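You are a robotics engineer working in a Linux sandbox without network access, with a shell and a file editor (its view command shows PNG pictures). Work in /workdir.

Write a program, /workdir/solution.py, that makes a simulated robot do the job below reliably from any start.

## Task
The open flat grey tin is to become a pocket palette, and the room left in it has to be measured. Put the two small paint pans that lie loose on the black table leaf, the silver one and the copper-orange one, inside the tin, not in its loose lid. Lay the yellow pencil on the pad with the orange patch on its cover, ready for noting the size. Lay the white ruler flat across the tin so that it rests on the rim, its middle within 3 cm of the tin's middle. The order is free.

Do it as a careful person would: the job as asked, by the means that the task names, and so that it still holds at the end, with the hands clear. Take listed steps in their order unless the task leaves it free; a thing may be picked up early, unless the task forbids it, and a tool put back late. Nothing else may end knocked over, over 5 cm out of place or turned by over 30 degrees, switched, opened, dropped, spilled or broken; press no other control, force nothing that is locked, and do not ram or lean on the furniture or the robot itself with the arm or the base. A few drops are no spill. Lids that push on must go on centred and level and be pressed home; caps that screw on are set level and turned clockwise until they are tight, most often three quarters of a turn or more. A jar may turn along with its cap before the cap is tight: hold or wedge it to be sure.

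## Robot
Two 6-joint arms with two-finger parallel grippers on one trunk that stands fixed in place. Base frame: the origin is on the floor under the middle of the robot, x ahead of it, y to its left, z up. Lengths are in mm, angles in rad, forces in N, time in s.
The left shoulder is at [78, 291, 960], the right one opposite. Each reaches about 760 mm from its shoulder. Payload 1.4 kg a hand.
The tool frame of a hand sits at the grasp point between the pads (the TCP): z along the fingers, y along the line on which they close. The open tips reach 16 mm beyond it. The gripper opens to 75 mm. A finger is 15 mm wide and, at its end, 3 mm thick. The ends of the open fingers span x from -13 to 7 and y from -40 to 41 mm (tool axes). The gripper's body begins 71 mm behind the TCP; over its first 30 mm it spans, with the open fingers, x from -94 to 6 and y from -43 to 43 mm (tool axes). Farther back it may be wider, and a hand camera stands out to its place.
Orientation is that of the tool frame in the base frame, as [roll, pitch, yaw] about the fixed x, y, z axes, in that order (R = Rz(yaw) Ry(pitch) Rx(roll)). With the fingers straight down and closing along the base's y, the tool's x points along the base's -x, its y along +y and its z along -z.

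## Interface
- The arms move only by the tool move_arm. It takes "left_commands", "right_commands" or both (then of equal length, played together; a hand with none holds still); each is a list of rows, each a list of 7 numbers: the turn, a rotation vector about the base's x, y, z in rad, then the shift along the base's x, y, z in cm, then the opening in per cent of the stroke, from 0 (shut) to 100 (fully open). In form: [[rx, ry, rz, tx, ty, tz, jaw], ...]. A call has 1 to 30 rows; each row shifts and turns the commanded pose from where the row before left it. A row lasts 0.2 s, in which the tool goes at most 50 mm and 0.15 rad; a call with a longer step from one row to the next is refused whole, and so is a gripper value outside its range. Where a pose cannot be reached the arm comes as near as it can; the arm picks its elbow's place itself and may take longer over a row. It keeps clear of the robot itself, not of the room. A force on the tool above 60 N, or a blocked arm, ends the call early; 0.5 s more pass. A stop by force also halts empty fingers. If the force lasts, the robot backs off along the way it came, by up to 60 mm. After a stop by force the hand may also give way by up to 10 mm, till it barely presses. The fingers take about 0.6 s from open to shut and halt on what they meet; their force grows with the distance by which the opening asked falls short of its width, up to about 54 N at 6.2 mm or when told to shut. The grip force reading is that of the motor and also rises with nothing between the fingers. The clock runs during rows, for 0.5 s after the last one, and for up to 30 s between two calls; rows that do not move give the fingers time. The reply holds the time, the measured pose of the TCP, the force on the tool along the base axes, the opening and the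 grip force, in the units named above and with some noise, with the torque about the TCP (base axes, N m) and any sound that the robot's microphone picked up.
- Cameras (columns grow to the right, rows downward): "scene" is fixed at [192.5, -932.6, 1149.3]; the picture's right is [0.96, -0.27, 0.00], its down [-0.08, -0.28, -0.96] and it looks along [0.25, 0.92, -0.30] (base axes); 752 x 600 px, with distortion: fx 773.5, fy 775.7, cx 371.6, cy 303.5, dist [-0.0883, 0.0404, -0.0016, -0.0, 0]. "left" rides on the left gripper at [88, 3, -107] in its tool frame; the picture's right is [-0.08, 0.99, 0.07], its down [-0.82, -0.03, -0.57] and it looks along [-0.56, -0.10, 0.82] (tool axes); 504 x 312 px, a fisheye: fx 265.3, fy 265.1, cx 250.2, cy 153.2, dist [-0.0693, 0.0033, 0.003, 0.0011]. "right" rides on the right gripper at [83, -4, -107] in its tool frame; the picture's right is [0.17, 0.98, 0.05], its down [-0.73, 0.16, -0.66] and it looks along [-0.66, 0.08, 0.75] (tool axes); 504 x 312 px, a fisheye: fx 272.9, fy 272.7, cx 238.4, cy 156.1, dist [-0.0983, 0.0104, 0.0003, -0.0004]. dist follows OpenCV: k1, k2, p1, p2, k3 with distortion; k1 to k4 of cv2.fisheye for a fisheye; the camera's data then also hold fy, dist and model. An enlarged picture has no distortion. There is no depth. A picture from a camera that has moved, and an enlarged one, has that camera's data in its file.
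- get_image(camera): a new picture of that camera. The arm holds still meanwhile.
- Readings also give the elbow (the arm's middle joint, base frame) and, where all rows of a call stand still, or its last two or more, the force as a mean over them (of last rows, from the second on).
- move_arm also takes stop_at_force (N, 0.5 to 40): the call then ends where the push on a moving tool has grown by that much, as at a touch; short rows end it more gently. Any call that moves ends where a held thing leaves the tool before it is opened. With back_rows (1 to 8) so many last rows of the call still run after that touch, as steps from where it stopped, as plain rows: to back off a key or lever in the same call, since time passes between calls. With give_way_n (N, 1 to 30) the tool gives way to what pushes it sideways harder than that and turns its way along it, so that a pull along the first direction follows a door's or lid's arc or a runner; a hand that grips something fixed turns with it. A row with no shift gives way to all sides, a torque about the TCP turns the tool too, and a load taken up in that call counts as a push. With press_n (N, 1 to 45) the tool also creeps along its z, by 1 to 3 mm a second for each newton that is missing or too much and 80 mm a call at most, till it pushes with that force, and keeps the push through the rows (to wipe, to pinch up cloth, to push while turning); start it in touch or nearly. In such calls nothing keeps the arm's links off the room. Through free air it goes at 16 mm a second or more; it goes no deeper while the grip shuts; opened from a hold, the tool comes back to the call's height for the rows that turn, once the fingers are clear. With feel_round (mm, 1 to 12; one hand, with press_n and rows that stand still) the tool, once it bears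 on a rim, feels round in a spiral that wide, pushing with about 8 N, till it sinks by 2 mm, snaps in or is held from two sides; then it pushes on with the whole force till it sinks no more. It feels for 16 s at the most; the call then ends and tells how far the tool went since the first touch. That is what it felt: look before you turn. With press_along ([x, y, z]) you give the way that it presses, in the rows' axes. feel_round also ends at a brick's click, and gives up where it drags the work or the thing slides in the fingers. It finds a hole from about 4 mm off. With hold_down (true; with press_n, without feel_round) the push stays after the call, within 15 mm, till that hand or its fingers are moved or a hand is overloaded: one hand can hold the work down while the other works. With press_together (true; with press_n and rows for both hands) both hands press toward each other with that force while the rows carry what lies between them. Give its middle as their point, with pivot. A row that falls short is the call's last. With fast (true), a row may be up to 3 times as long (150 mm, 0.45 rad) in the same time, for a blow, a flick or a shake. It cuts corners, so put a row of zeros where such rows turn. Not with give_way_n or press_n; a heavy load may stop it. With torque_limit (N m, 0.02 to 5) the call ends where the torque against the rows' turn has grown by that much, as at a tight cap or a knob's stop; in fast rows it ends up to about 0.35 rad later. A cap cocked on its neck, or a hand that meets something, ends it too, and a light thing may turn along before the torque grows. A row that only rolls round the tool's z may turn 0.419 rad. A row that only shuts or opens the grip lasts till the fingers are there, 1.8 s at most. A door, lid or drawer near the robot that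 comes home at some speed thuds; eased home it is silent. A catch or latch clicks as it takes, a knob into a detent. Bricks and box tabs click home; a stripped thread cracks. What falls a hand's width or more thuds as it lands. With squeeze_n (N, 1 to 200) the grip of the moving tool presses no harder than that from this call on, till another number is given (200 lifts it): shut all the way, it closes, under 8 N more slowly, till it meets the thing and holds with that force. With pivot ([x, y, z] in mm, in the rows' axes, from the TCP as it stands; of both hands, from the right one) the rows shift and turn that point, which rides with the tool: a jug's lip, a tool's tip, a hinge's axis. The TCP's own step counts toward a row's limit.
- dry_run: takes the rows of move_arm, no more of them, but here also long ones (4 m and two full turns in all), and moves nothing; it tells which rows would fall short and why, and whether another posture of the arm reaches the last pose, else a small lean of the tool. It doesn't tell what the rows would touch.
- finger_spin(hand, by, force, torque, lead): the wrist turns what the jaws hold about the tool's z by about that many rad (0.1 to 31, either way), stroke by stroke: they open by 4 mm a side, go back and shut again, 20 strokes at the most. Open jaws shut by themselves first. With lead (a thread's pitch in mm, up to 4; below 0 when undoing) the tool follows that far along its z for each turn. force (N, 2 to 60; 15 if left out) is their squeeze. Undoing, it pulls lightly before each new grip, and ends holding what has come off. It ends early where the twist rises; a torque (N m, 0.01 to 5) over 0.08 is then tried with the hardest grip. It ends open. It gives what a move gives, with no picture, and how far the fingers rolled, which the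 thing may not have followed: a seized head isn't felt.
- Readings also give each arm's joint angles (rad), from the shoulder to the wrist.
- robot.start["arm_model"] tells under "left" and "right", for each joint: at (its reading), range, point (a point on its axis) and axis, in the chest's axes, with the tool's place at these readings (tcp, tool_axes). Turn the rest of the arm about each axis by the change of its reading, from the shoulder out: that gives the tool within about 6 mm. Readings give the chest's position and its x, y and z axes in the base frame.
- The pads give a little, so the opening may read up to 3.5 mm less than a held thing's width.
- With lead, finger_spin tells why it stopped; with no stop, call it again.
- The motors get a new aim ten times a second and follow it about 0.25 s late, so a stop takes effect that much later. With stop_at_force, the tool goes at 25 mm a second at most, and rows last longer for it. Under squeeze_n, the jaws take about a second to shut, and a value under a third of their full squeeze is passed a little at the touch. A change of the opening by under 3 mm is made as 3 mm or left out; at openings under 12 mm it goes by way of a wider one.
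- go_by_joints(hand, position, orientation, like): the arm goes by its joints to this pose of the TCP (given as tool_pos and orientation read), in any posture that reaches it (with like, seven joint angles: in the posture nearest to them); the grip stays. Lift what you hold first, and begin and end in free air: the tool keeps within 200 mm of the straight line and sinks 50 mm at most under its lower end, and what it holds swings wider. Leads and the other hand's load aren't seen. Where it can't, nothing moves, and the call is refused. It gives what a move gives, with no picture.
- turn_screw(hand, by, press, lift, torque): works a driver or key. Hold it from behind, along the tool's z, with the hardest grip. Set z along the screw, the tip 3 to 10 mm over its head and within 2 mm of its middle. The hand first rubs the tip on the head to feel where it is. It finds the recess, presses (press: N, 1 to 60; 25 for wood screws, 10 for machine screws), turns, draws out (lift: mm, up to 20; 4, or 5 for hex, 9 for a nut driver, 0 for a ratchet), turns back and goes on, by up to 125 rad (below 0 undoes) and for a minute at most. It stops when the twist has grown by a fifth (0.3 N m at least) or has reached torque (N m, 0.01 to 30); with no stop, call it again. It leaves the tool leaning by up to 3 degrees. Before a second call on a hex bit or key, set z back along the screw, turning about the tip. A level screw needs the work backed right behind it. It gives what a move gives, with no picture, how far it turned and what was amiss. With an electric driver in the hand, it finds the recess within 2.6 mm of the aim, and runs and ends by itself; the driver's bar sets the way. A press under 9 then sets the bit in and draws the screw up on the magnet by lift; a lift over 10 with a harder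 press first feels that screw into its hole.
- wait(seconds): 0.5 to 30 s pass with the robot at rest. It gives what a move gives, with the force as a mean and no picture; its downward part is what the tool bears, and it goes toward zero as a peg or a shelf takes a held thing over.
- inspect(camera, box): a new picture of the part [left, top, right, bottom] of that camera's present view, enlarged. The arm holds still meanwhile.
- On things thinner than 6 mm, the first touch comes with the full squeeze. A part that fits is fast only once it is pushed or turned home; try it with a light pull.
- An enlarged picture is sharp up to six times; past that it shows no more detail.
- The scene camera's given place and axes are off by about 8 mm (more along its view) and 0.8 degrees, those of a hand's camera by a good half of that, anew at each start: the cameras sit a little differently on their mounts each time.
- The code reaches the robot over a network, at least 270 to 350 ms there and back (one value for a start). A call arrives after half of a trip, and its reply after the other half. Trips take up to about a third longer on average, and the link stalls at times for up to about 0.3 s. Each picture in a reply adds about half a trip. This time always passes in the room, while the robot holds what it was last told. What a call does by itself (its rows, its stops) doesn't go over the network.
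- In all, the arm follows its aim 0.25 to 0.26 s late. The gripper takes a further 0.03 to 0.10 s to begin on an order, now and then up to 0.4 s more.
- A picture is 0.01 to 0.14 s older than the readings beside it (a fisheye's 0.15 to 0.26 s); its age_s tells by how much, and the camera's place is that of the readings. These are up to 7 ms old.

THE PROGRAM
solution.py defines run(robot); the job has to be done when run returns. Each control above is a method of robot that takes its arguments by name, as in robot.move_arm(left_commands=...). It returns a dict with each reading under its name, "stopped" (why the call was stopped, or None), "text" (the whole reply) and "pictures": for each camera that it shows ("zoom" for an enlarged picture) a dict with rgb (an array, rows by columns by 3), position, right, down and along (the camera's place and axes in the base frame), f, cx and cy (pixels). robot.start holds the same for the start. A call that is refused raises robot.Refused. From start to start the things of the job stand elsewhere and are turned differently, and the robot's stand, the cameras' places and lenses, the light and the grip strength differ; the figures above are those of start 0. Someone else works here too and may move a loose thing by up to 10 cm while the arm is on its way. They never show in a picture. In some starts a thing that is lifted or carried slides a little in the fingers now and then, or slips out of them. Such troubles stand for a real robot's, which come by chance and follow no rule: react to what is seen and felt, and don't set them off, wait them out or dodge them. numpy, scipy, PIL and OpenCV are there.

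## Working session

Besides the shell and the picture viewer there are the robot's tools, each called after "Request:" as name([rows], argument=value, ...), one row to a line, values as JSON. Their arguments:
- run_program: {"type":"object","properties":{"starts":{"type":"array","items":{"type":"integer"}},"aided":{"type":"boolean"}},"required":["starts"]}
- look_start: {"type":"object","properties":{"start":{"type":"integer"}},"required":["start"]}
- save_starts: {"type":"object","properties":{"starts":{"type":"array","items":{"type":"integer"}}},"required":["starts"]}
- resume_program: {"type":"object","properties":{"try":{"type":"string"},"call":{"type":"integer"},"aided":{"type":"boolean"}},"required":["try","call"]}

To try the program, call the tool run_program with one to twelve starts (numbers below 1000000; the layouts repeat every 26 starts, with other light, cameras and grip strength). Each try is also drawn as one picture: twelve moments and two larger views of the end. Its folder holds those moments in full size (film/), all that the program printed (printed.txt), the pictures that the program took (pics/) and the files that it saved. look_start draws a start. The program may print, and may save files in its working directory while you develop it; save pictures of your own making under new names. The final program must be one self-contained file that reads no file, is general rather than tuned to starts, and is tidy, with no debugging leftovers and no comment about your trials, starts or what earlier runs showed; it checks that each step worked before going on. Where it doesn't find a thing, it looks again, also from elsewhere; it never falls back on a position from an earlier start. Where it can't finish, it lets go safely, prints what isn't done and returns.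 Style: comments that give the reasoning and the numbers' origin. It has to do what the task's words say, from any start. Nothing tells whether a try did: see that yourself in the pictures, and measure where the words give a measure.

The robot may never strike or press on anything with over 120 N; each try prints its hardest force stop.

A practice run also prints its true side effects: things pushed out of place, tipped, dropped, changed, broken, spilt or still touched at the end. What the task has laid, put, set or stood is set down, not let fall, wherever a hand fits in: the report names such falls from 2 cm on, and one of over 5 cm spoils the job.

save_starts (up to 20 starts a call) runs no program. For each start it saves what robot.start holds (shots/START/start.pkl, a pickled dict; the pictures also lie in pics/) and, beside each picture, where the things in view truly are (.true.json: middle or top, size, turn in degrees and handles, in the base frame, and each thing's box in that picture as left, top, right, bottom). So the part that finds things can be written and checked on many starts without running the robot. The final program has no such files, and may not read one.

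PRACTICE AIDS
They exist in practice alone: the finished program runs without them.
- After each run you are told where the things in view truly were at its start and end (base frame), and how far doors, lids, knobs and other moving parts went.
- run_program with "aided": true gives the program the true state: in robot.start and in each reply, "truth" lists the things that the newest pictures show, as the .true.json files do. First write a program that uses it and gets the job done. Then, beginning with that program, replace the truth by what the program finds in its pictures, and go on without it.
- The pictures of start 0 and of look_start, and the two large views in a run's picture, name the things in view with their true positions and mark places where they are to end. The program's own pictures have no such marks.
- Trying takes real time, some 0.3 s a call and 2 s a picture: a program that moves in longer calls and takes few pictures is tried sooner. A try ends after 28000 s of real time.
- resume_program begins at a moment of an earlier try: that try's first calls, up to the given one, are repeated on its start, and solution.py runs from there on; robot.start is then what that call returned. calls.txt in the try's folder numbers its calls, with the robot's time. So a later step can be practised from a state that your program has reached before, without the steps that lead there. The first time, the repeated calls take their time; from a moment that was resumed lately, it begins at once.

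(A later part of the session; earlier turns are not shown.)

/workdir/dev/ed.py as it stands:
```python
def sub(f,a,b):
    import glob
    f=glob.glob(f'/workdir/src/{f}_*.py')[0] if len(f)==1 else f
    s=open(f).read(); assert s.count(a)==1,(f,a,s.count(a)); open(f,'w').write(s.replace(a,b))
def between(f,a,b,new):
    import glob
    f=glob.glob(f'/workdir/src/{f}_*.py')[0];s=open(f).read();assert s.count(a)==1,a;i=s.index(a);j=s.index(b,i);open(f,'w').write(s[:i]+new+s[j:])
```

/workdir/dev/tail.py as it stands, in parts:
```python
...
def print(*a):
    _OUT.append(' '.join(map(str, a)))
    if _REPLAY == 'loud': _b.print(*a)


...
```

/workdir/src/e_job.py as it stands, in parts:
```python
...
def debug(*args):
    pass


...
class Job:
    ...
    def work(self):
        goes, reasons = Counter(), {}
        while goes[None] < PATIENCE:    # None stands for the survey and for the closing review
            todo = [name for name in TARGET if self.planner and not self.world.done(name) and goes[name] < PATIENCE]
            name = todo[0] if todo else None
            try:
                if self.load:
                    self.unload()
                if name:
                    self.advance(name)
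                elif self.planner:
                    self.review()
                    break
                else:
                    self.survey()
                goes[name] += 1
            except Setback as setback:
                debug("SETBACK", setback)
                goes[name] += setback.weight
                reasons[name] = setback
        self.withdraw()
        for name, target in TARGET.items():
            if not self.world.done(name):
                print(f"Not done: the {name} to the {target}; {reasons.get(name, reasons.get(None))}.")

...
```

Request:
run_program(starts=[28886,57773,86660,115547,144434,173325,202212,231100,259989,288906,317793,346680])

```text
start 28886: the program ran to its end; ended at 234 s after 105 calls; force stops 0; side effects: none; picture: runs/019_start28886/film.png
truly, at the start (base frame, mm): metallic silver paint pan middle [357.0, 134.0, 786.0], turned -174.0 degrees; grey flat tin top [479.0, 79.0, 783.0], turned 29.0 degrees; metallic copper paint pan middle [376.0, -38.0, 786.0], turned 85.0 degrees; pencil middle [533.0, -350.0, 784.0], turned 56.0 degrees; hot pressed pocket pad middle [396.0, -134.0, 786.0]; white ruler middle [399.0, 206.0, 782.0], turned 1.0 degrees; grey flat tin middle [479.0, 79.0, 789.0], turned 29.0 degrees; water glass middle [612.0, -217.0, 826.0], turned -101.0 degrees; pencil drawing block middle [632.0, -68.0, 784.0], turned -85.0 degrees; eraser middle [661.0, 47.0, 786.0], turned -14.0 degrees; grey flat tin lid middle [654.0, 143.0, 784.0], turned -109.0 degrees; sponge middle [605.0, 358.0, 795.0]; lid stay middle [743.0, -345.0, 854.0], turned to 145.0 degrees (shut 0.0, open 145.0)
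truly, at the end (base frame, mm): metallic silver paint pan middle [470.0, 97.0, 790.0], turned -61.0 degrees; grey flat tin top [479.0, 79.0, 783.0], turned 29.0 degrees; metallic copper paint pan middle [492.0, 52.0, 790.0], turned 119.0 degrees; pencil middle [388.0, -133.0, 795.0], turned -11.0 degrees; hot pressed pocket pad middle [396.0, -134.0, 786.0]; white ruler middle [481.0, 78.0, 799.0], turned 29.0 degrees; grey flat tin middle [479.0, 79.0, 789.0], turned 29.0 degrees; sponge middle [605.0, 358.0, 795.0]; water glass middle [612.0, -217.0, 826.0], turned -101.0 degrees; wooden sketch box middle [685.0, -423.0, 804.0], turned -89.0 degrees
truly, parts that move: lid stay turns from 0 (shut) to 145 (open) degrees: 145 at the start, 145 to 145 on the way, 145 at the end; lid stay turns from 0 (shut) to 145 (open) degrees: 145 at the start, 145 to 145 on the way, 145 at the end; lid stay turns from 0 (shut) to 145 (open) degrees: 145 at the start, 145 to 145 on the way, 145 at the end; third elastic loop slides from 0 (shut) to 5 (open) mm: -0 at the start, -0 to -0 on the way, -0 at the end; second elastic loop slides from 0 (shut) to 5 (open) mm: -0 at the start, -0 to -0 on the way, -0 at the end

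start 57773: the program ran to its end; ended at 243 s after 106 calls; force stops 0; side effects: none; picture: runs/019_start57773/film.png
truly, at the start (base frame, mm): metallic silver paint pan middle [498.0, 36.0, 791.0], turned 166.0 degrees; grey flat tin top [559.0, 205.0, 788.0], turned -72.0 degrees; metallic copper paint pan middle [453.0, 173.0, 791.0], turned -142.0 degrees; pencil middle [530.0, -295.0, 789.0], turned -31.0 degrees; hot pressed pocket pad middle [570.0, -127.0, 791.0]; white ruler middle [511.0, 285.0, 787.0], turned 9.0 degrees; grey flat tin middle [559.0, 205.0, 794.0], turned -72.0 degrees
truly, at the end (base frame, mm): metallic silver paint pan middle [538.0, 198.0, 795.0], turned -162.0 degrees; grey flat tin top [559.0, 205.0, 788.0], turned -72.0 degrees; metallic copper paint pan middle [586.0, 215.0, 795.0], turned -147.0 degrees; pencil middle [558.0, -122.0, 799.0], turned -91.0 degrees; hot pressed pocket pad middle [570.0, -126.0, 791.0]; white ruler middle [557.0, 203.0, 804.0], turned -53.0 degrees; grey flat tin middle [559.0, 205.0, 794.0], turned -72.0 degrees
truly, parts that move: lid stay turns from 0 (shut) to 145 (open) degrees: 145 at the start, 145 to 145 on the way, 145 at the end; lid stay turns from 0 (shut) to 145 (open) degrees: 145 at the start, 145 to 145 on the way, 145 at the end; lid stay turns from 0 (shut) to 145 (open) degrees: 145 at the start, 145 to 145 on the way, 145 at the end

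start 86660: the program ran to its end; ended at 261 s after 107 calls; force stops 0; side effects: none; picture: runs/019_start86660/film.png
truly, at the start (base frame, mm): metallic silver paint pan middle [520.0, -4.0, 787.0], turned -126.0 degrees; grey flat tin top [638.0, 136.0, 784.0], turned -89.0 degrees; metallic copper paint pan middle [554.0, 280.0, 787.0], turned -38.0 degrees; pencil middle [678.0, -210.0, 785.0], turned 31.0 degrees; hot pressed pocket pad middle [649.0, -48.0, 787.0]; white ruler middle [768.0, 333.0, 783.0], turned -2.0 degrees; grey flat tin middle [638.0, 136.0, 790.0], turned -89.0 degrees
truly, at the end (base frame, mm): metallic silver paint pan middle [618.0, 134.0, 791.0], turned -89.0 degrees; grey flat tin top [639.0, 132.0, 784.0], turned -88.0 degrees; metallic copper paint pan middle [665.0, 136.0, 791.0], turned 2.0 degrees; pencil middle [638.0, -51.0, 796.0], turned 15.0 degrees; hot pressed pocket pad middle [650.0, -47.0, 787.0]; white ruler middle [641.0, 132.0, 800.0], turned -69.0 degrees; grey flat tin middle [639.0, 132.0, 790.0], turned -88.0 degrees
truly, parts that move: lid stay turns from 0 (shut) to 145 (open) degrees: 145 at the start, 145 to 145 on the way, 145 at the end; lid stay turns from 0 (shut) to 145 (open) degrees: 145 at the start, 145 to 145 on the way, 145 at the end; first elastic loop slides from 0 (shut) to 5 (open) mm: -0 at the start, -0 to -0 on the way, -0 at the end; second elastic loop slides from 0 (shut) to 5 (open) mm: -0 at the start, -0 to -0 on the way, -0 at the end; mister pump button slides from 0 (shut) to 6 (open) mm: -0 at the start, -0 to -0 on the way, -0 at the end; lid stay turns from 0 (shut) to 145 (open) degrees: 145 at the start, 145 to 145 on the way, 145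 at the end

start 115547: the program ran to its end; ended at 252 s after 107 calls; force stops 0; side effects: none; picture: runs/019_start115547/film.png
truly, at the start (base frame, mm): metallic silver paint pan middle [562.0, -42.0, 791.0], turned -7.0 degrees; grey flat tin top [649.0, 19.0, 788.0], turned -4.0 degrees; metallic copper paint pan middle [530.0, 131.0, 791.0], turned 3.0 degrees; pencil middle [669.0, -302.0, 788.0], turned 70.0 degrees; hot pressed pocket pad middle [677.0, -129.0, 791.0]; white ruler middle [563.0, 228.0, 786.0], turned 6.0 degrees; grey flat tin middle [649.0, 19.0, 793.0], turned -4.0 degrees
truly, at the end (base frame, mm): metallic silver paint pan middle [657.0, 40.0, 795.0], turned 87.0 degrees; grey flat tin top [658.0, 14.0, 788.0], turned -4.0 degrees; metallic copper paint pan middle [660.0, -6.0, 795.0], turned 71.0 degrees; pencil middle [671.0, -131.0, 800.0], turned 28.0 degrees; hot pressed pocket pad middle [677.0, -129.0, 791.0]; white ruler middle [659.0, 17.0, 803.0], turned -24.0 degrees; grey flat tin middle [658.0, 14.0, 793.0], turned -4.0 degrees
truly, parts that move: lid stay turns from 0 (shut) to 145 (open) degrees: 145 at the start, 145 to 145 on the way, 145 at the end; lid stay turns from 0 (shut) to 145 (open) degrees: 145 at the start, 145 to 145 on the way, 145 at the end; lid stay turns from 0 (shut) to 145 (open) degrees: 145 at the start, 145 to 145 on the way, 145 at the end; first elastic loop slides from 0 (shut) to 5 (open) mm: -0 at the start, -0 to -0 on the way, -0 at the end; second elastic loop slides from 0 (shut) to 5 (open) mm: -0 at the start, -0 to -0 on the way, -0 at the end

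start 144434: the program ran to its end; ended at 282 s after 114 calls; force stops 0; side effects: none; picture: runs/019_start144434/film.png
truly, at the start (base frame, mm): metallic silver paint pan middle [344.0, -194.0, 777.0], turned 124.0 degrees; grey flat tin top [488.0, 13.0, 774.0], turned -98.0 degrees; metallic copper paint pan middle [395.0, -82.0, 777.0], turned -107.0 degrees; pencil middle [419.0, -424.0, 775.0], turned -75.0 degrees; hot pressed pocket pad middle [507.0, -228.0, 777.0]; white ruler middle [465.0, 147.0, 773.0], turned 1.0 degrees; grey flat tin middle [488.0, 13.0, 780.0], turned -98.0 degrees; water glass middle [654.0, -326.0, 817.0], turned -131.0 degrees; pencil drawing block middle [649.0, -134.0, 775.0], turned -90.0 degrees
truly, at the end (base frame, mm): metallic silver paint pan middle [466.0, 16.0, 781.0], turned 173.0 degrees; grey flat tin top [488.0, 13.0, 774.0], turned -98.0 degrees; metallic copper paint pan middle [514.0, 8.0, 781.0], turned -97.0 degrees; pencil middle [502.0, -235.0, 786.0], turned 48.0 degrees; hot pressed pocket pad middle [507.0, -228.0, 777.0]; white ruler middle [489.0, 14.0, 790.0], turned -77.0 degrees; grey flat tin middle [488.0, 13.0, 780.0], turned -98.0 degrees; water glass middle [654.0, -326.0, 817.0], turned -131.0 degrees; wooden sketch box middle [674.0, -492.0, 795.0], turned -94.0 degrees; sponge middle [683.0, 286.0, 786.0]
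truly, parts that move: lid stay turns from 0 (shut) to 145 (open) degrees: 145 at the start, 145 to 145 on the way, 145 at the end; lid stay turns from 0 (shut) to 145 (open) degrees: 145 at the start, 145 to 145 on the way, 145 at the end; lid stay turns from 0 (shut) to 145 (open) degrees: 145 at the start, 145 to 145 on the way, 145 at the end; first elastic loop slides from 0 (shut) to 5 (open) mm: -0 at the start, -0 to -0 on the way, -0 at the end; second elastic loop slides from 0 (shut) to 5 (open) mm: -0 at the start, -0 to -0 on the way, -0 at the end; third elastic loop slides from 0 (shut) to 5 (open) mm: -0 at the start, -0 to -0 on the way, -0 at the end

start 173325: the program ran to its end; ended at 241 s after 106 calls; force stops 0; side effects: none; picture: runs/019_start173325/film.png
truly, at the start (base frame, mm): metallic silver paint pan middle [373.0, -5.0, 785.0], turned 42.0 degrees; grey flat tin top [579.0, 177.0, 782.0], turned 12.0 degrees; metallic copper paint pan middle [430.0, 255.0, 785.0], turned -130.0 degrees; pencil middle [527.0, -263.0, 782.0], turned -148.0 degrees; hot pressed pocket pad middle [523.0, -62.0, 785.0]; white ruler middle [593.0, 368.0, 780.0], turned -12.0 degrees; grey flat tin middle [579.0, 177.0, 787.0], turned 12.0 degrees; sponge middle [646.0, 436.0, 794.0]; grey flat tin lid middle [711.0, 220.0, 783.0], turned -84.0 degrees; watercolour painting block middle [738.0, -576.0, 785.0], turned -116.0 degrees; wooden sketch box middle [759.0, -340.0, 802.0], turned -87.0 degrees
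truly, at the end (base frame, mm): metallic silver paint pan middle [577.0, 202.0, 789.0], turned 103.0 degrees; grey flat tin top [585.0, 174.0, 782.0], turned 12.0 degrees; metallic copper paint pan middle [588.0, 159.0, 789.0], turned -78.0 degrees; pencil middle [526.0, -61.0, 794.0], turned -177.0 degrees; hot pressed pocket pad middle [523.0, -62.0, 785.0]; white ruler middle [585.0, 175.0, 797.0], turned -38.0 degrees; grey flat tin middle [585.0, 174.0, 787.0], turned 12.0 degrees; sponge middle [646.0, 436.0, 794.0]
truly, parts that move: lid stay turns from 0 (shut) to 145 (open) degrees: 145 at the start, 145 to 145 on the way, 145 at the end; black pastel case hasp turns from 0 (shut) to 120 (open) degrees: -0 at the start, -0 to -0 on the way, -0 at the end; lid stay turns from 0 (shut) to 145 (open) degrees: 145 at the start, 145 to 145 on the way, 145 at the end; lid stay turns from 0 (shut) to 145 (open) degrees: 145 at the start, 145 to 145 on the way, 145 at the end

start 202212: the program ran to its end; ended at 242 s after 111 calls; force stops 0; side effects: none; picture: runs/019_start202212/film.png
truly, at the start (base frame, mm): metallic silver paint pan middle [483.0, 118.0, 790.0], turned -168.0 degrees; grey flat tin top [640.0, 160.0, 787.0], turned 124.0 degrees; metallic copper paint pan middle [592.0, 14.0, 790.0], turned 23.0 degrees; pencil middle [670.0, -260.0, 788.0], turned 132.0 degrees; hot pressed pocket pad middle [639.0, -86.0, 790.0]; white ruler middle [661.0, 289.0, 786.0], turned 11.0 degrees; grey flat tin middle [640.0, 160.0, 793.0], turned 124.0 degrees
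truly, at the end (base frame, mm): metallic silver paint pan middle [618.0, 147.0, 794.0], turned -131.0 degrees; grey flat tin top [641.0, 160.0, 787.0], turned 124.0 degrees; metallic copper paint pan middle [663.0, 174.0, 794.0], turned 49.0 degrees; pencil middle [635.0, -89.0, 799.0], turned 179.0 degrees; hot pressed pocket pad middle [639.0, -85.0, 790.0]; white ruler middle [639.0, 166.0, 803.0], turned -36.0 degrees; grey flat tin middle [641.0, 160.0, 793.0], turned 124.0 degrees
truly, parts that move: mister pump button slides from 0 (shut) to 6 (open) mm: -0 at the start, -0 to -0 on the way, -0 at the end; lid stay turns from 0 (shut) to 145 (open) degrees: 145 at the start, 145 to 145 on the way, 145 at the end; lid stay turns from 0 (shut) to 145 (open) degrees: 145 at the start, 145 to 145 on the way, 145 at the end; lid stay turns from 0 (shut) to 145 (open) degrees: 145 at the start, 145 to 145 on the way, 145 at the end

start 231100: the program ran to its end; ended at 239 s after 106 calls; force stops 0; side effects: none; picture: runs/019_start231100/film.png
truly, at the start (base frame, mm): metallic silver paint pan middle [375.0, 45.0, 784.0], turned 168.0 degrees; grey flat tin top [487.0, 107.0, 781.0], turned 106.0 degrees; metallic copper paint pan middle [334.0, 291.0, 784.0], turned 0.0 degrees; pencil middle [526.0, -238.0, 782.0], turned -114.0 degrees; hot pressed pocket pad middle [389.0, -98.0, 784.0]; white ruler middle [417.0, 399.0, 779.0], turned 8.0 degrees; grey flat tin middle [487.0, 107.0, 786.0], turned 106.0 degrees; grey flat tin lid middle [677.0, 267.0, 782.0], turned -116.0 degrees; water glass middle [633.0, -148.0, 824.0], turned -90.0 degrees; sponge middle [612.0, 461.0, 793.0]; pencil drawing block middle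 [665.0, 39.0, 782.0], turned -81.0 degrees; eraser middle [744.0, 146.0, 784.0], turned -10.0 degrees
truly, at the end (base frame, mm): metallic silver paint pan middle [468.0, 102.0, 788.0], turned -164.0 degrees; grey flat tin top [491.0, 107.0, 781.0], turned 106.0 degrees; metallic copper paint pan middle [516.0, 114.0, 788.0], turned 16.0 degrees; pencil middle [390.0, -99.0, 793.0], turned 169.0 degrees; hot pressed pocket pad middle [390.0, -98.0, 784.0]; white ruler middle [490.0, 108.0, 796.0], turned -64.0 degrees; grey flat tin middle [491.0, 107.0, 786.0], turned 106.0 degrees; sponge middle [612.0, 461.0, 793.0]
truly, parts that move: lid stay turns from 0 (shut) to 145 (open) degrees: 145 at the start, 145 to 145 on the way, 145 at the end; lid stay turns from 0 (shut) to 145 (open) degrees: 145 at the start, 145 to 145 on the way, 145 at the end; lid stay turns from 0 (shut) to 145 (open) degrees: 145 at the start, 145 to 145 on the way, 145 at the end

start 259989: the program ran to its end; ended at 246 s after 107 calls; force stops 0; side effects: none; picture: runs/019_start259989/film.png
truly, at the start (base frame, mm): metallic silver paint pan middle [368.0, 58.0, 777.0], turned 37.0 degrees; grey flat tin top [503.0, 3.0, 774.0], turned 154.0 degrees; metallic copper paint pan middle [411.0, 178.0, 777.0], turned 23.0 degrees; pencil middle [540.0, -388.0, 775.0], turned 66.0 degrees; hot pressed pocket pad middle [475.0, -145.0, 777.0]; white ruler middle [586.0, 253.0, 773.0], turned 7.0 degrees; grey flat tin middle [503.0, 3.0, 780.0], turned 154.0 degrees; grey flat tin lid middle [691.0, 165.0, 775.0], turned -96.0 degrees; pencil drawing block middle [663.0, -63.0, 775.0], turned -84.0 degrees; eraser middle [711.0, 63.0, 777.0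], turned 14.0 degrees; water glass middle [687.0, -228.0, 817.0], turned -120.0 degrees
truly, at the end (base frame, mm): metallic silver paint pan middle [490.0, -20.0, 781.0], turned 64.0 degrees; grey flat tin top [503.0, 3.0, 774.0], turned 154.0 degrees; metallic copper paint pan middle [516.0, 27.0, 781.0], turned 64.0 degrees; pencil middle [477.0, -146.0, 786.0], turned -179.0 degrees; hot pressed pocket pad middle [475.0, -145.0, 777.0]; white ruler middle [503.0, 2.0, 790.0], turned -26.0 degrees; grey flat tin middle [503.0, 3.0, 780.0], turned 154.0 degrees; sponge middle [700.0, 349.0, 787.0]
truly, parts that move: lid stay turns from 0 (shut) to 145 (open) degrees: 145 at the start, 145 to 145 on the way, 145 at the end; lid stay turns from 0 (shut) to 145 (open) degrees: 145 at the start, 145 to 145 on the way, 145 at the end; lid stay turns from 0 (shut) to 145 (open) degrees: 145 at the start, 145 to 145 on the way, 145 at the end; mister pump button slides from 0 (shut) to 6 (open) mm: -0 at the start, -0 to -0 on the way, -0 at the end; first elastic loop slides from 0 (shut) to 5 (open) mm: -0 at the start, -0 to -0 on the way, -0 at the end; sketch box lid turns from 0 (shut) to 145 (open) degrees: 145 at the start, 145 to 145 on the way, 145 at the end

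start 288906: the program ran to its end; ended at 252 s after 108 calls; force stops 0; side effects: none; picture: runs/019_start288906/film.png
truly, at the start (base frame, mm): metallic silver paint pan middle [328.0, -135.0, 779.0], turned -140.0 degrees; grey flat tin top [461.0, 36.0, 776.0], turned 73.0 degrees; metallic copper paint pan middle [332.0, -37.0, 779.0], turned -74.0 degrees; pencil middle [431.0, -354.0, 777.0], turned -36.0 degrees; hot pressed pocket pad middle [441.0, -187.0, 779.0]; white ruler middle [521.0, 255.0, 774.0], turned -5.0 degrees; grey flat tin middle [461.0, 36.0, 781.0], turned 73.0 degrees; eraser middle [647.0, -9.0, 779.0], turned -38.0 degrees; pencil drawing block middle [627.0, -150.0, 777.0], turned -92.0 degrees; grey flat tin lid middle [675.0, 76.0, 777.0], turned -129.0 degrees; water glass middle [631.0, -304.0, 819.0], turned -39.0 degrees
truly, at the end (base frame, mm): metallic silver paint pan middle [442.0, 43.0, 783.0], turned 162.0 degrees; grey flat tin top [461.0, 35.0, 776.0], turned 73.0 degrees; metallic copper paint pan middle [484.0, 27.0, 783.0], turned -17.0 degrees; pencil middle [431.0, -188.0, 788.0], turned 0.0 degrees; hot pressed pocket pad middle [441.0, -187.0, 779.0]; white ruler middle [458.0, 38.0, 791.0], turned 63.0 degrees; grey flat tin middle [461.0, 35.0, 781.0], turned 73.0 degrees; water glass middle [631.0, -304.0, 819.0], turned -39.0 degrees; wooden sketch box middle [637.0, -510.0, 796.0], turned -96.0 degrees; lid stay middle [703.0, -439.0, 847.0], turned to 145.0 degrees (shut 0.0, open 145.0)
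truly, parts that move: lid stay turns from 0 (shut) to 145 (open) degrees: 145 at the start, 145 to 145 on the way, 145 at the end; lid stay turns from 0 (shut) to 145 (open) degrees: 145 at the start, 145 to 145 on the way, 145 at the end; lid stay turns from 0 (shut) to 145 (open) degrees: 145 at the start, 145 to 145 on the way, 145 at the end; second elastic loop slides from 0 (shut) to 5 (open) mm: -0 at the start, -0 to -0 on the way, -0 at the end; first elastic loop slides from 0 (shut) to 5 (open) mm: -0 at the start, -0 to -0 on the way, -0 at the end; sketch box lid turns from 0 (shut) to 145 (open) degrees: 145 at the start, 145 to 145 on the way, 145 at the end; mister pump button slides from 0 (shut) to 6 (open) mm: -0 at the start, -0 to -0 on the way, -0 at the end

start 317793: the program ran to its end; ended at 261 s after 117 calls; force stops 0; side effects: none; picture: runs/019_start317793/film.png
truly, at the start (base frame, mm): metallic silver paint pan middle [527.0, -71.0, 789.0], turned 54.0 degrees; grey flat tin top [664.0, 210.0, 786.0], turned -61.0 degrees; metallic copper paint pan middle [575.0, 62.0, 789.0], turned -27.0 degrees; pencil middle [643.0, -335.0, 787.0], turned -149.0 degrees; hot pressed pocket pad middle [650.0, -66.0, 789.0]; white ruler middle [595.0, 381.0, 785.0], turned 0.0 degrees; grey flat tin middle [664.0, 210.0, 792.0], turned -61.0 degrees
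truly, at the end (base frame, mm): metallic silver paint pan middle [647.0, 194.0, 793.0], turned 43.0 degrees; grey flat tin top [670.0, 207.0, 786.0], turned -61.0 degrees; metallic copper paint pan middle [688.0, 217.0, 793.0], turned 14.0 degrees; pencil middle [645.0, -67.0, 798.0], turned -153.0 degrees; hot pressed pocket pad middle [650.0, -66.0, 789.0]; white ruler middle [670.0, 211.0, 802.0], turned -21.0 degrees; grey flat tin middle [670.0, 207.0, 792.0], turned -61.0 degrees
truly, parts that move: mister pump button slides from 0 (shut) to 6 (open) mm: -0 at the start, -0 to -0 on the way, -0 at the end; lid stay turns from 0 (shut) to 145 (open) degrees: 145 at the start, 145 to 145 on the way, 145 at the end; lid stay turns from 0 (shut) to 145 (open) degrees: 145 at the start, 145 to 145 on the way, 145 at the end; third elastic loop slides from 0 (shut) to 5 (open) mm: -0 at the start, -0 to -0 on the way, -0 at the end; second elastic loop slides from 0 (shut) to 5 (open) mm: -0 at the start, -0 to -0 on the way, -0 at the end; lower elastic cord slides from 0 (shut) to 3 (open) mm: -0 at the start, -0 to -0 on the way, -0 at the end; lid stay turns from 0 (shut) to 145 (open) degrees: 145 at the start, 145 to 145 on the way, 145 at the end

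start 346680: the program ran to its end; ended at 237 s after 106 calls; force stops 0; side effects: none; picture: runs/019_start346680/film.png
truly, at the start (base frame, mm): metallic silver paint pan middle [396.0, 3.0, 795.0], turned -60.0 degrees; grey flat tin top [522.0, 144.0, 792.0], turned 7.0 degrees; metallic copper paint pan middle [403.0, 220.0, 795.0], turned -91.0 degrees; pencil middle [517.0, -395.0, 793.0], turned 0.0 degrees; hot pressed pocket pad middle [493.0, -187.0, 795.0]; white ruler middle [564.0, 339.0, 790.0], turned -11.0 degrees; grey flat tin middle [522.0, 144.0, 797.0], turned 7.0 degrees; grey flat tin lid middle [668.0, 202.0, 793.0], turned -64.0 degrees; sponge middle [652.0, 405.0, 804.0]
truly, at the end (base frame, mm): metallic silver paint pan middle [522.0, 164.0, 799.0], turned -83.0 degrees; grey flat tin top [524.0, 143.0, 792.0], turned 7.0 degrees; metallic copper paint pan middle [528.0, 117.0, 799.0], turned -83.0 degrees; pencil middle [489.0, -183.0, 804.0], turned -39.0 degrees; hot pressed pocket pad middle [493.0, -187.0, 795.0]; white ruler middle [524.0, 144.0, 807.0], turned 7.0 degrees; grey flat tin middle [524.0, 143.0, 797.0], turned 7.0 degrees; sponge middle [652.0, 405.0, 804.0]
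truly, parts that move: lid stay turns from 0 (shut) to 145 (open) degrees: 145 at the start, 145 to 145 on the way, 145 at the end; lid stay turns from 0 (shut) to 145 (open) degrees: 145 at the start, 145 to 145 on the way, 145 at the end; lid stay turns from 0 (shut) to 145 (open) degrees: 145 at the start, 145 to 145 on the way, 145 at the end; lower elastic cord slides from 0 (shut) to 3 (open) mm: -0 at the start, -0 to -0 on the way, -0 at the end; fifth elastic loop slides from 0 (shut) to 5 (open) mm: -0 at the start, -0 to -0 on the way, -0 at the end; fourth elastic loop slides from 0 (shut) to 5 (open) mm: -0 at the start, -0 to -0 on the way, -0 at the end; third elastic loop slides from 0 (shut) to 5 (open) mm: -0 at the start, -0 to -0 on the way, -0 at the end
```

```bash
cd /workdir && wc -c runs/019_*/printed.txt | tail -13; ls runs/019_start317793/film; cat > dev/ends.py <<'E'
import sys,glob,cv2,numpy as np
ims=[]
for r in sorted(glob.glob(f'/workdir/runs/{sys.argv[1]}_*')):
    f=sorted(p for p in glob.glob(r+'/pics/*.png'))[-1]
    im=cv2.imread(f)[::-1,::-1].copy(); cv2.putText(im,r.split('start')[-1],(4,16),0,.55,(0,0,255),2); ims.append(im)
while len(ims)%3: ims.append(0*ims[0])
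cv2.imwrite('/workdir/tmp/ends.png',np.vstack([np.hstack(ims[i:i+3]) for i in range(0,len(ims),3)]))
E
python dev/ends.py 019
```

```text
0 runs/019_start115547/printed.txt
0 runs/019_start144434/printed.txt
0 runs/019_start173325/printed.txt
0 runs/019_start202212/printed.txt
0 runs/019_start231100/printed.txt
0 runs/019_start259989/printed.txt
0 runs/019_start28886/printed.txt
0 runs/019_start288906/printed.txt
0 runs/019_start317793/printed.txt
0 runs/019_start346680/printed.txt
0 runs/019_start57773/printed.txt
0 runs/019_start86660/printed.txt
0 total
00_0s.png
01_17s.png
02_28s.png
03_59s.png
04_80s.png
05_97s.png
06_119s.png
07_138s.png
08_164s.png
09_200s.png
10_226s.png
11_261s.png
```

View /workdir/tmp/ends.png

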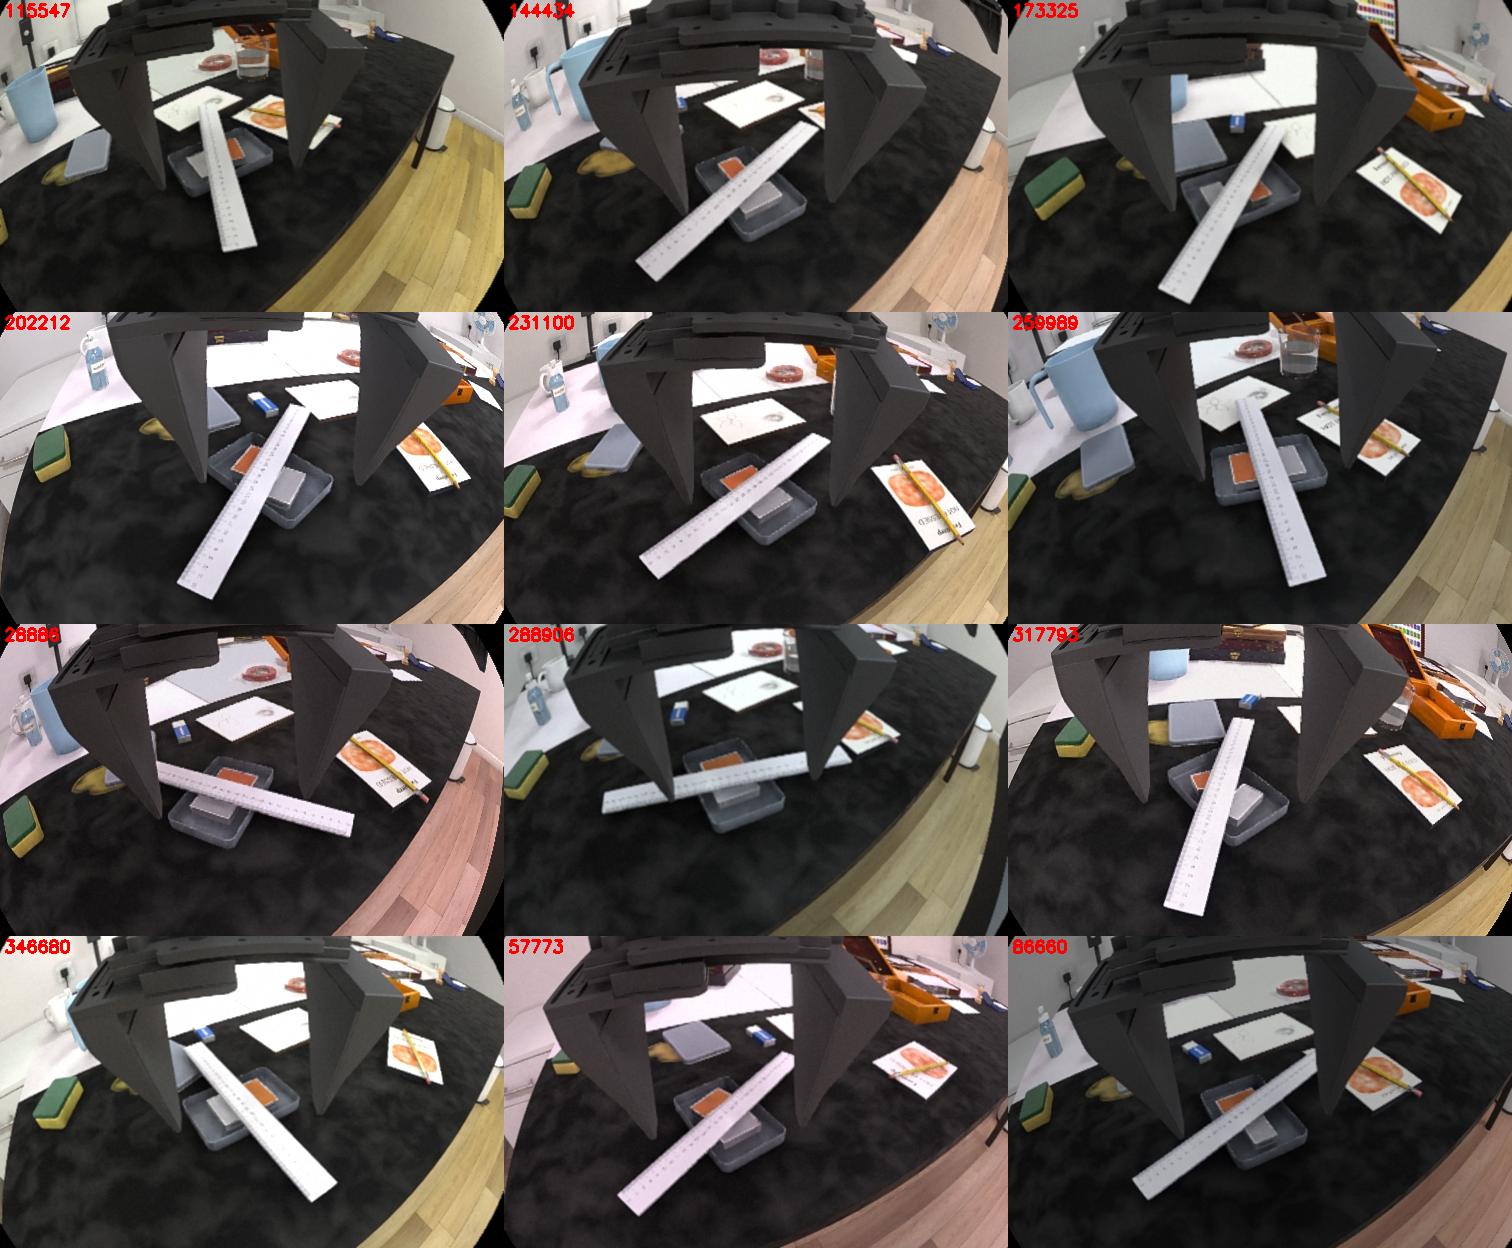

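View /workdir/runs/019_start317793/film.png

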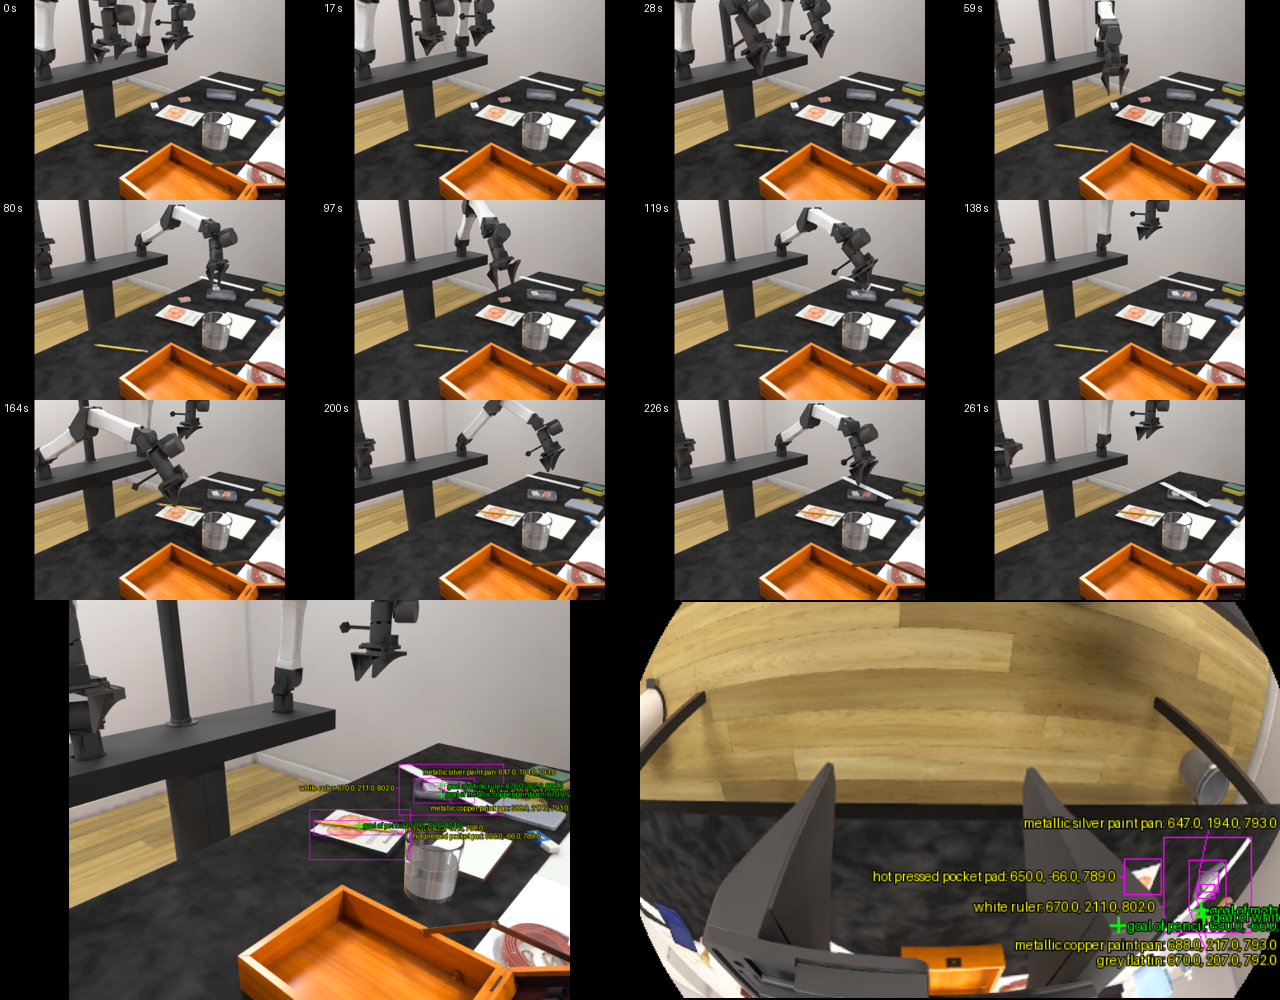

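```bash
cd /workdir && sed -n 124,131p runs/018_start28/calls.txt | cut -c1-260; grep -ci "stop\|left the tool" runs/019_*/calls.txt; python -c "
import random; random.seed(5)
print([26*random.randrange(100,38000)+l for l in (23,24,25,2,3,10,21,5,6,7,8,11)])
print([26*random.randrange(100,38000)+l for l in (13,14,16,17,18,19,0,1,4,9,12,15)])"
```

```text
124 287.7 s move_arm
125 289.8 s move_arm
126 292.7 s move_arm
127 293.0 s get_image
128 298.8 s move_arm
129 302.2 s move_arm
130 302.6 s get_image
131 307.0 s move_arm
runs/019_start115547/calls.txt:0
runs/019_start144434/calls.txt:0
runs/019_start173325/calls.txt:0
runs/019_start202212/calls.txt:0
runs/019_start231100/calls.txt:0
runs/019_start259989/calls.txt:0
runs/019_start28886/calls.txt:0
runs/019_start288906/calls.txt:0
runs/019_start317793/calls.txt:0
runs/019_start346680/calls.txt:0
runs/019_start57773/calls.txt:0
runs/019_start86660/calls.txt:0
[437863, 613520, 905761, 52002, 795993, 426956, 90969, 269859, 195500, 636097, 801848, 422745]
[651391, 929124, 176348, 980555, 427458, 24953, 371878, 698049, 478820, 312841, 666184, 274549]
```

```bash
cd /workdir && python - <<'E'
import sys; sys.path.insert(0,'dev')
from ed import *
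sub('e','''                debug("SETBACK", setback)
''','''                print(f"Setback: {setback}.")
''')
E
python dev/final.py
```

```text
1578 lines
used once: []
```

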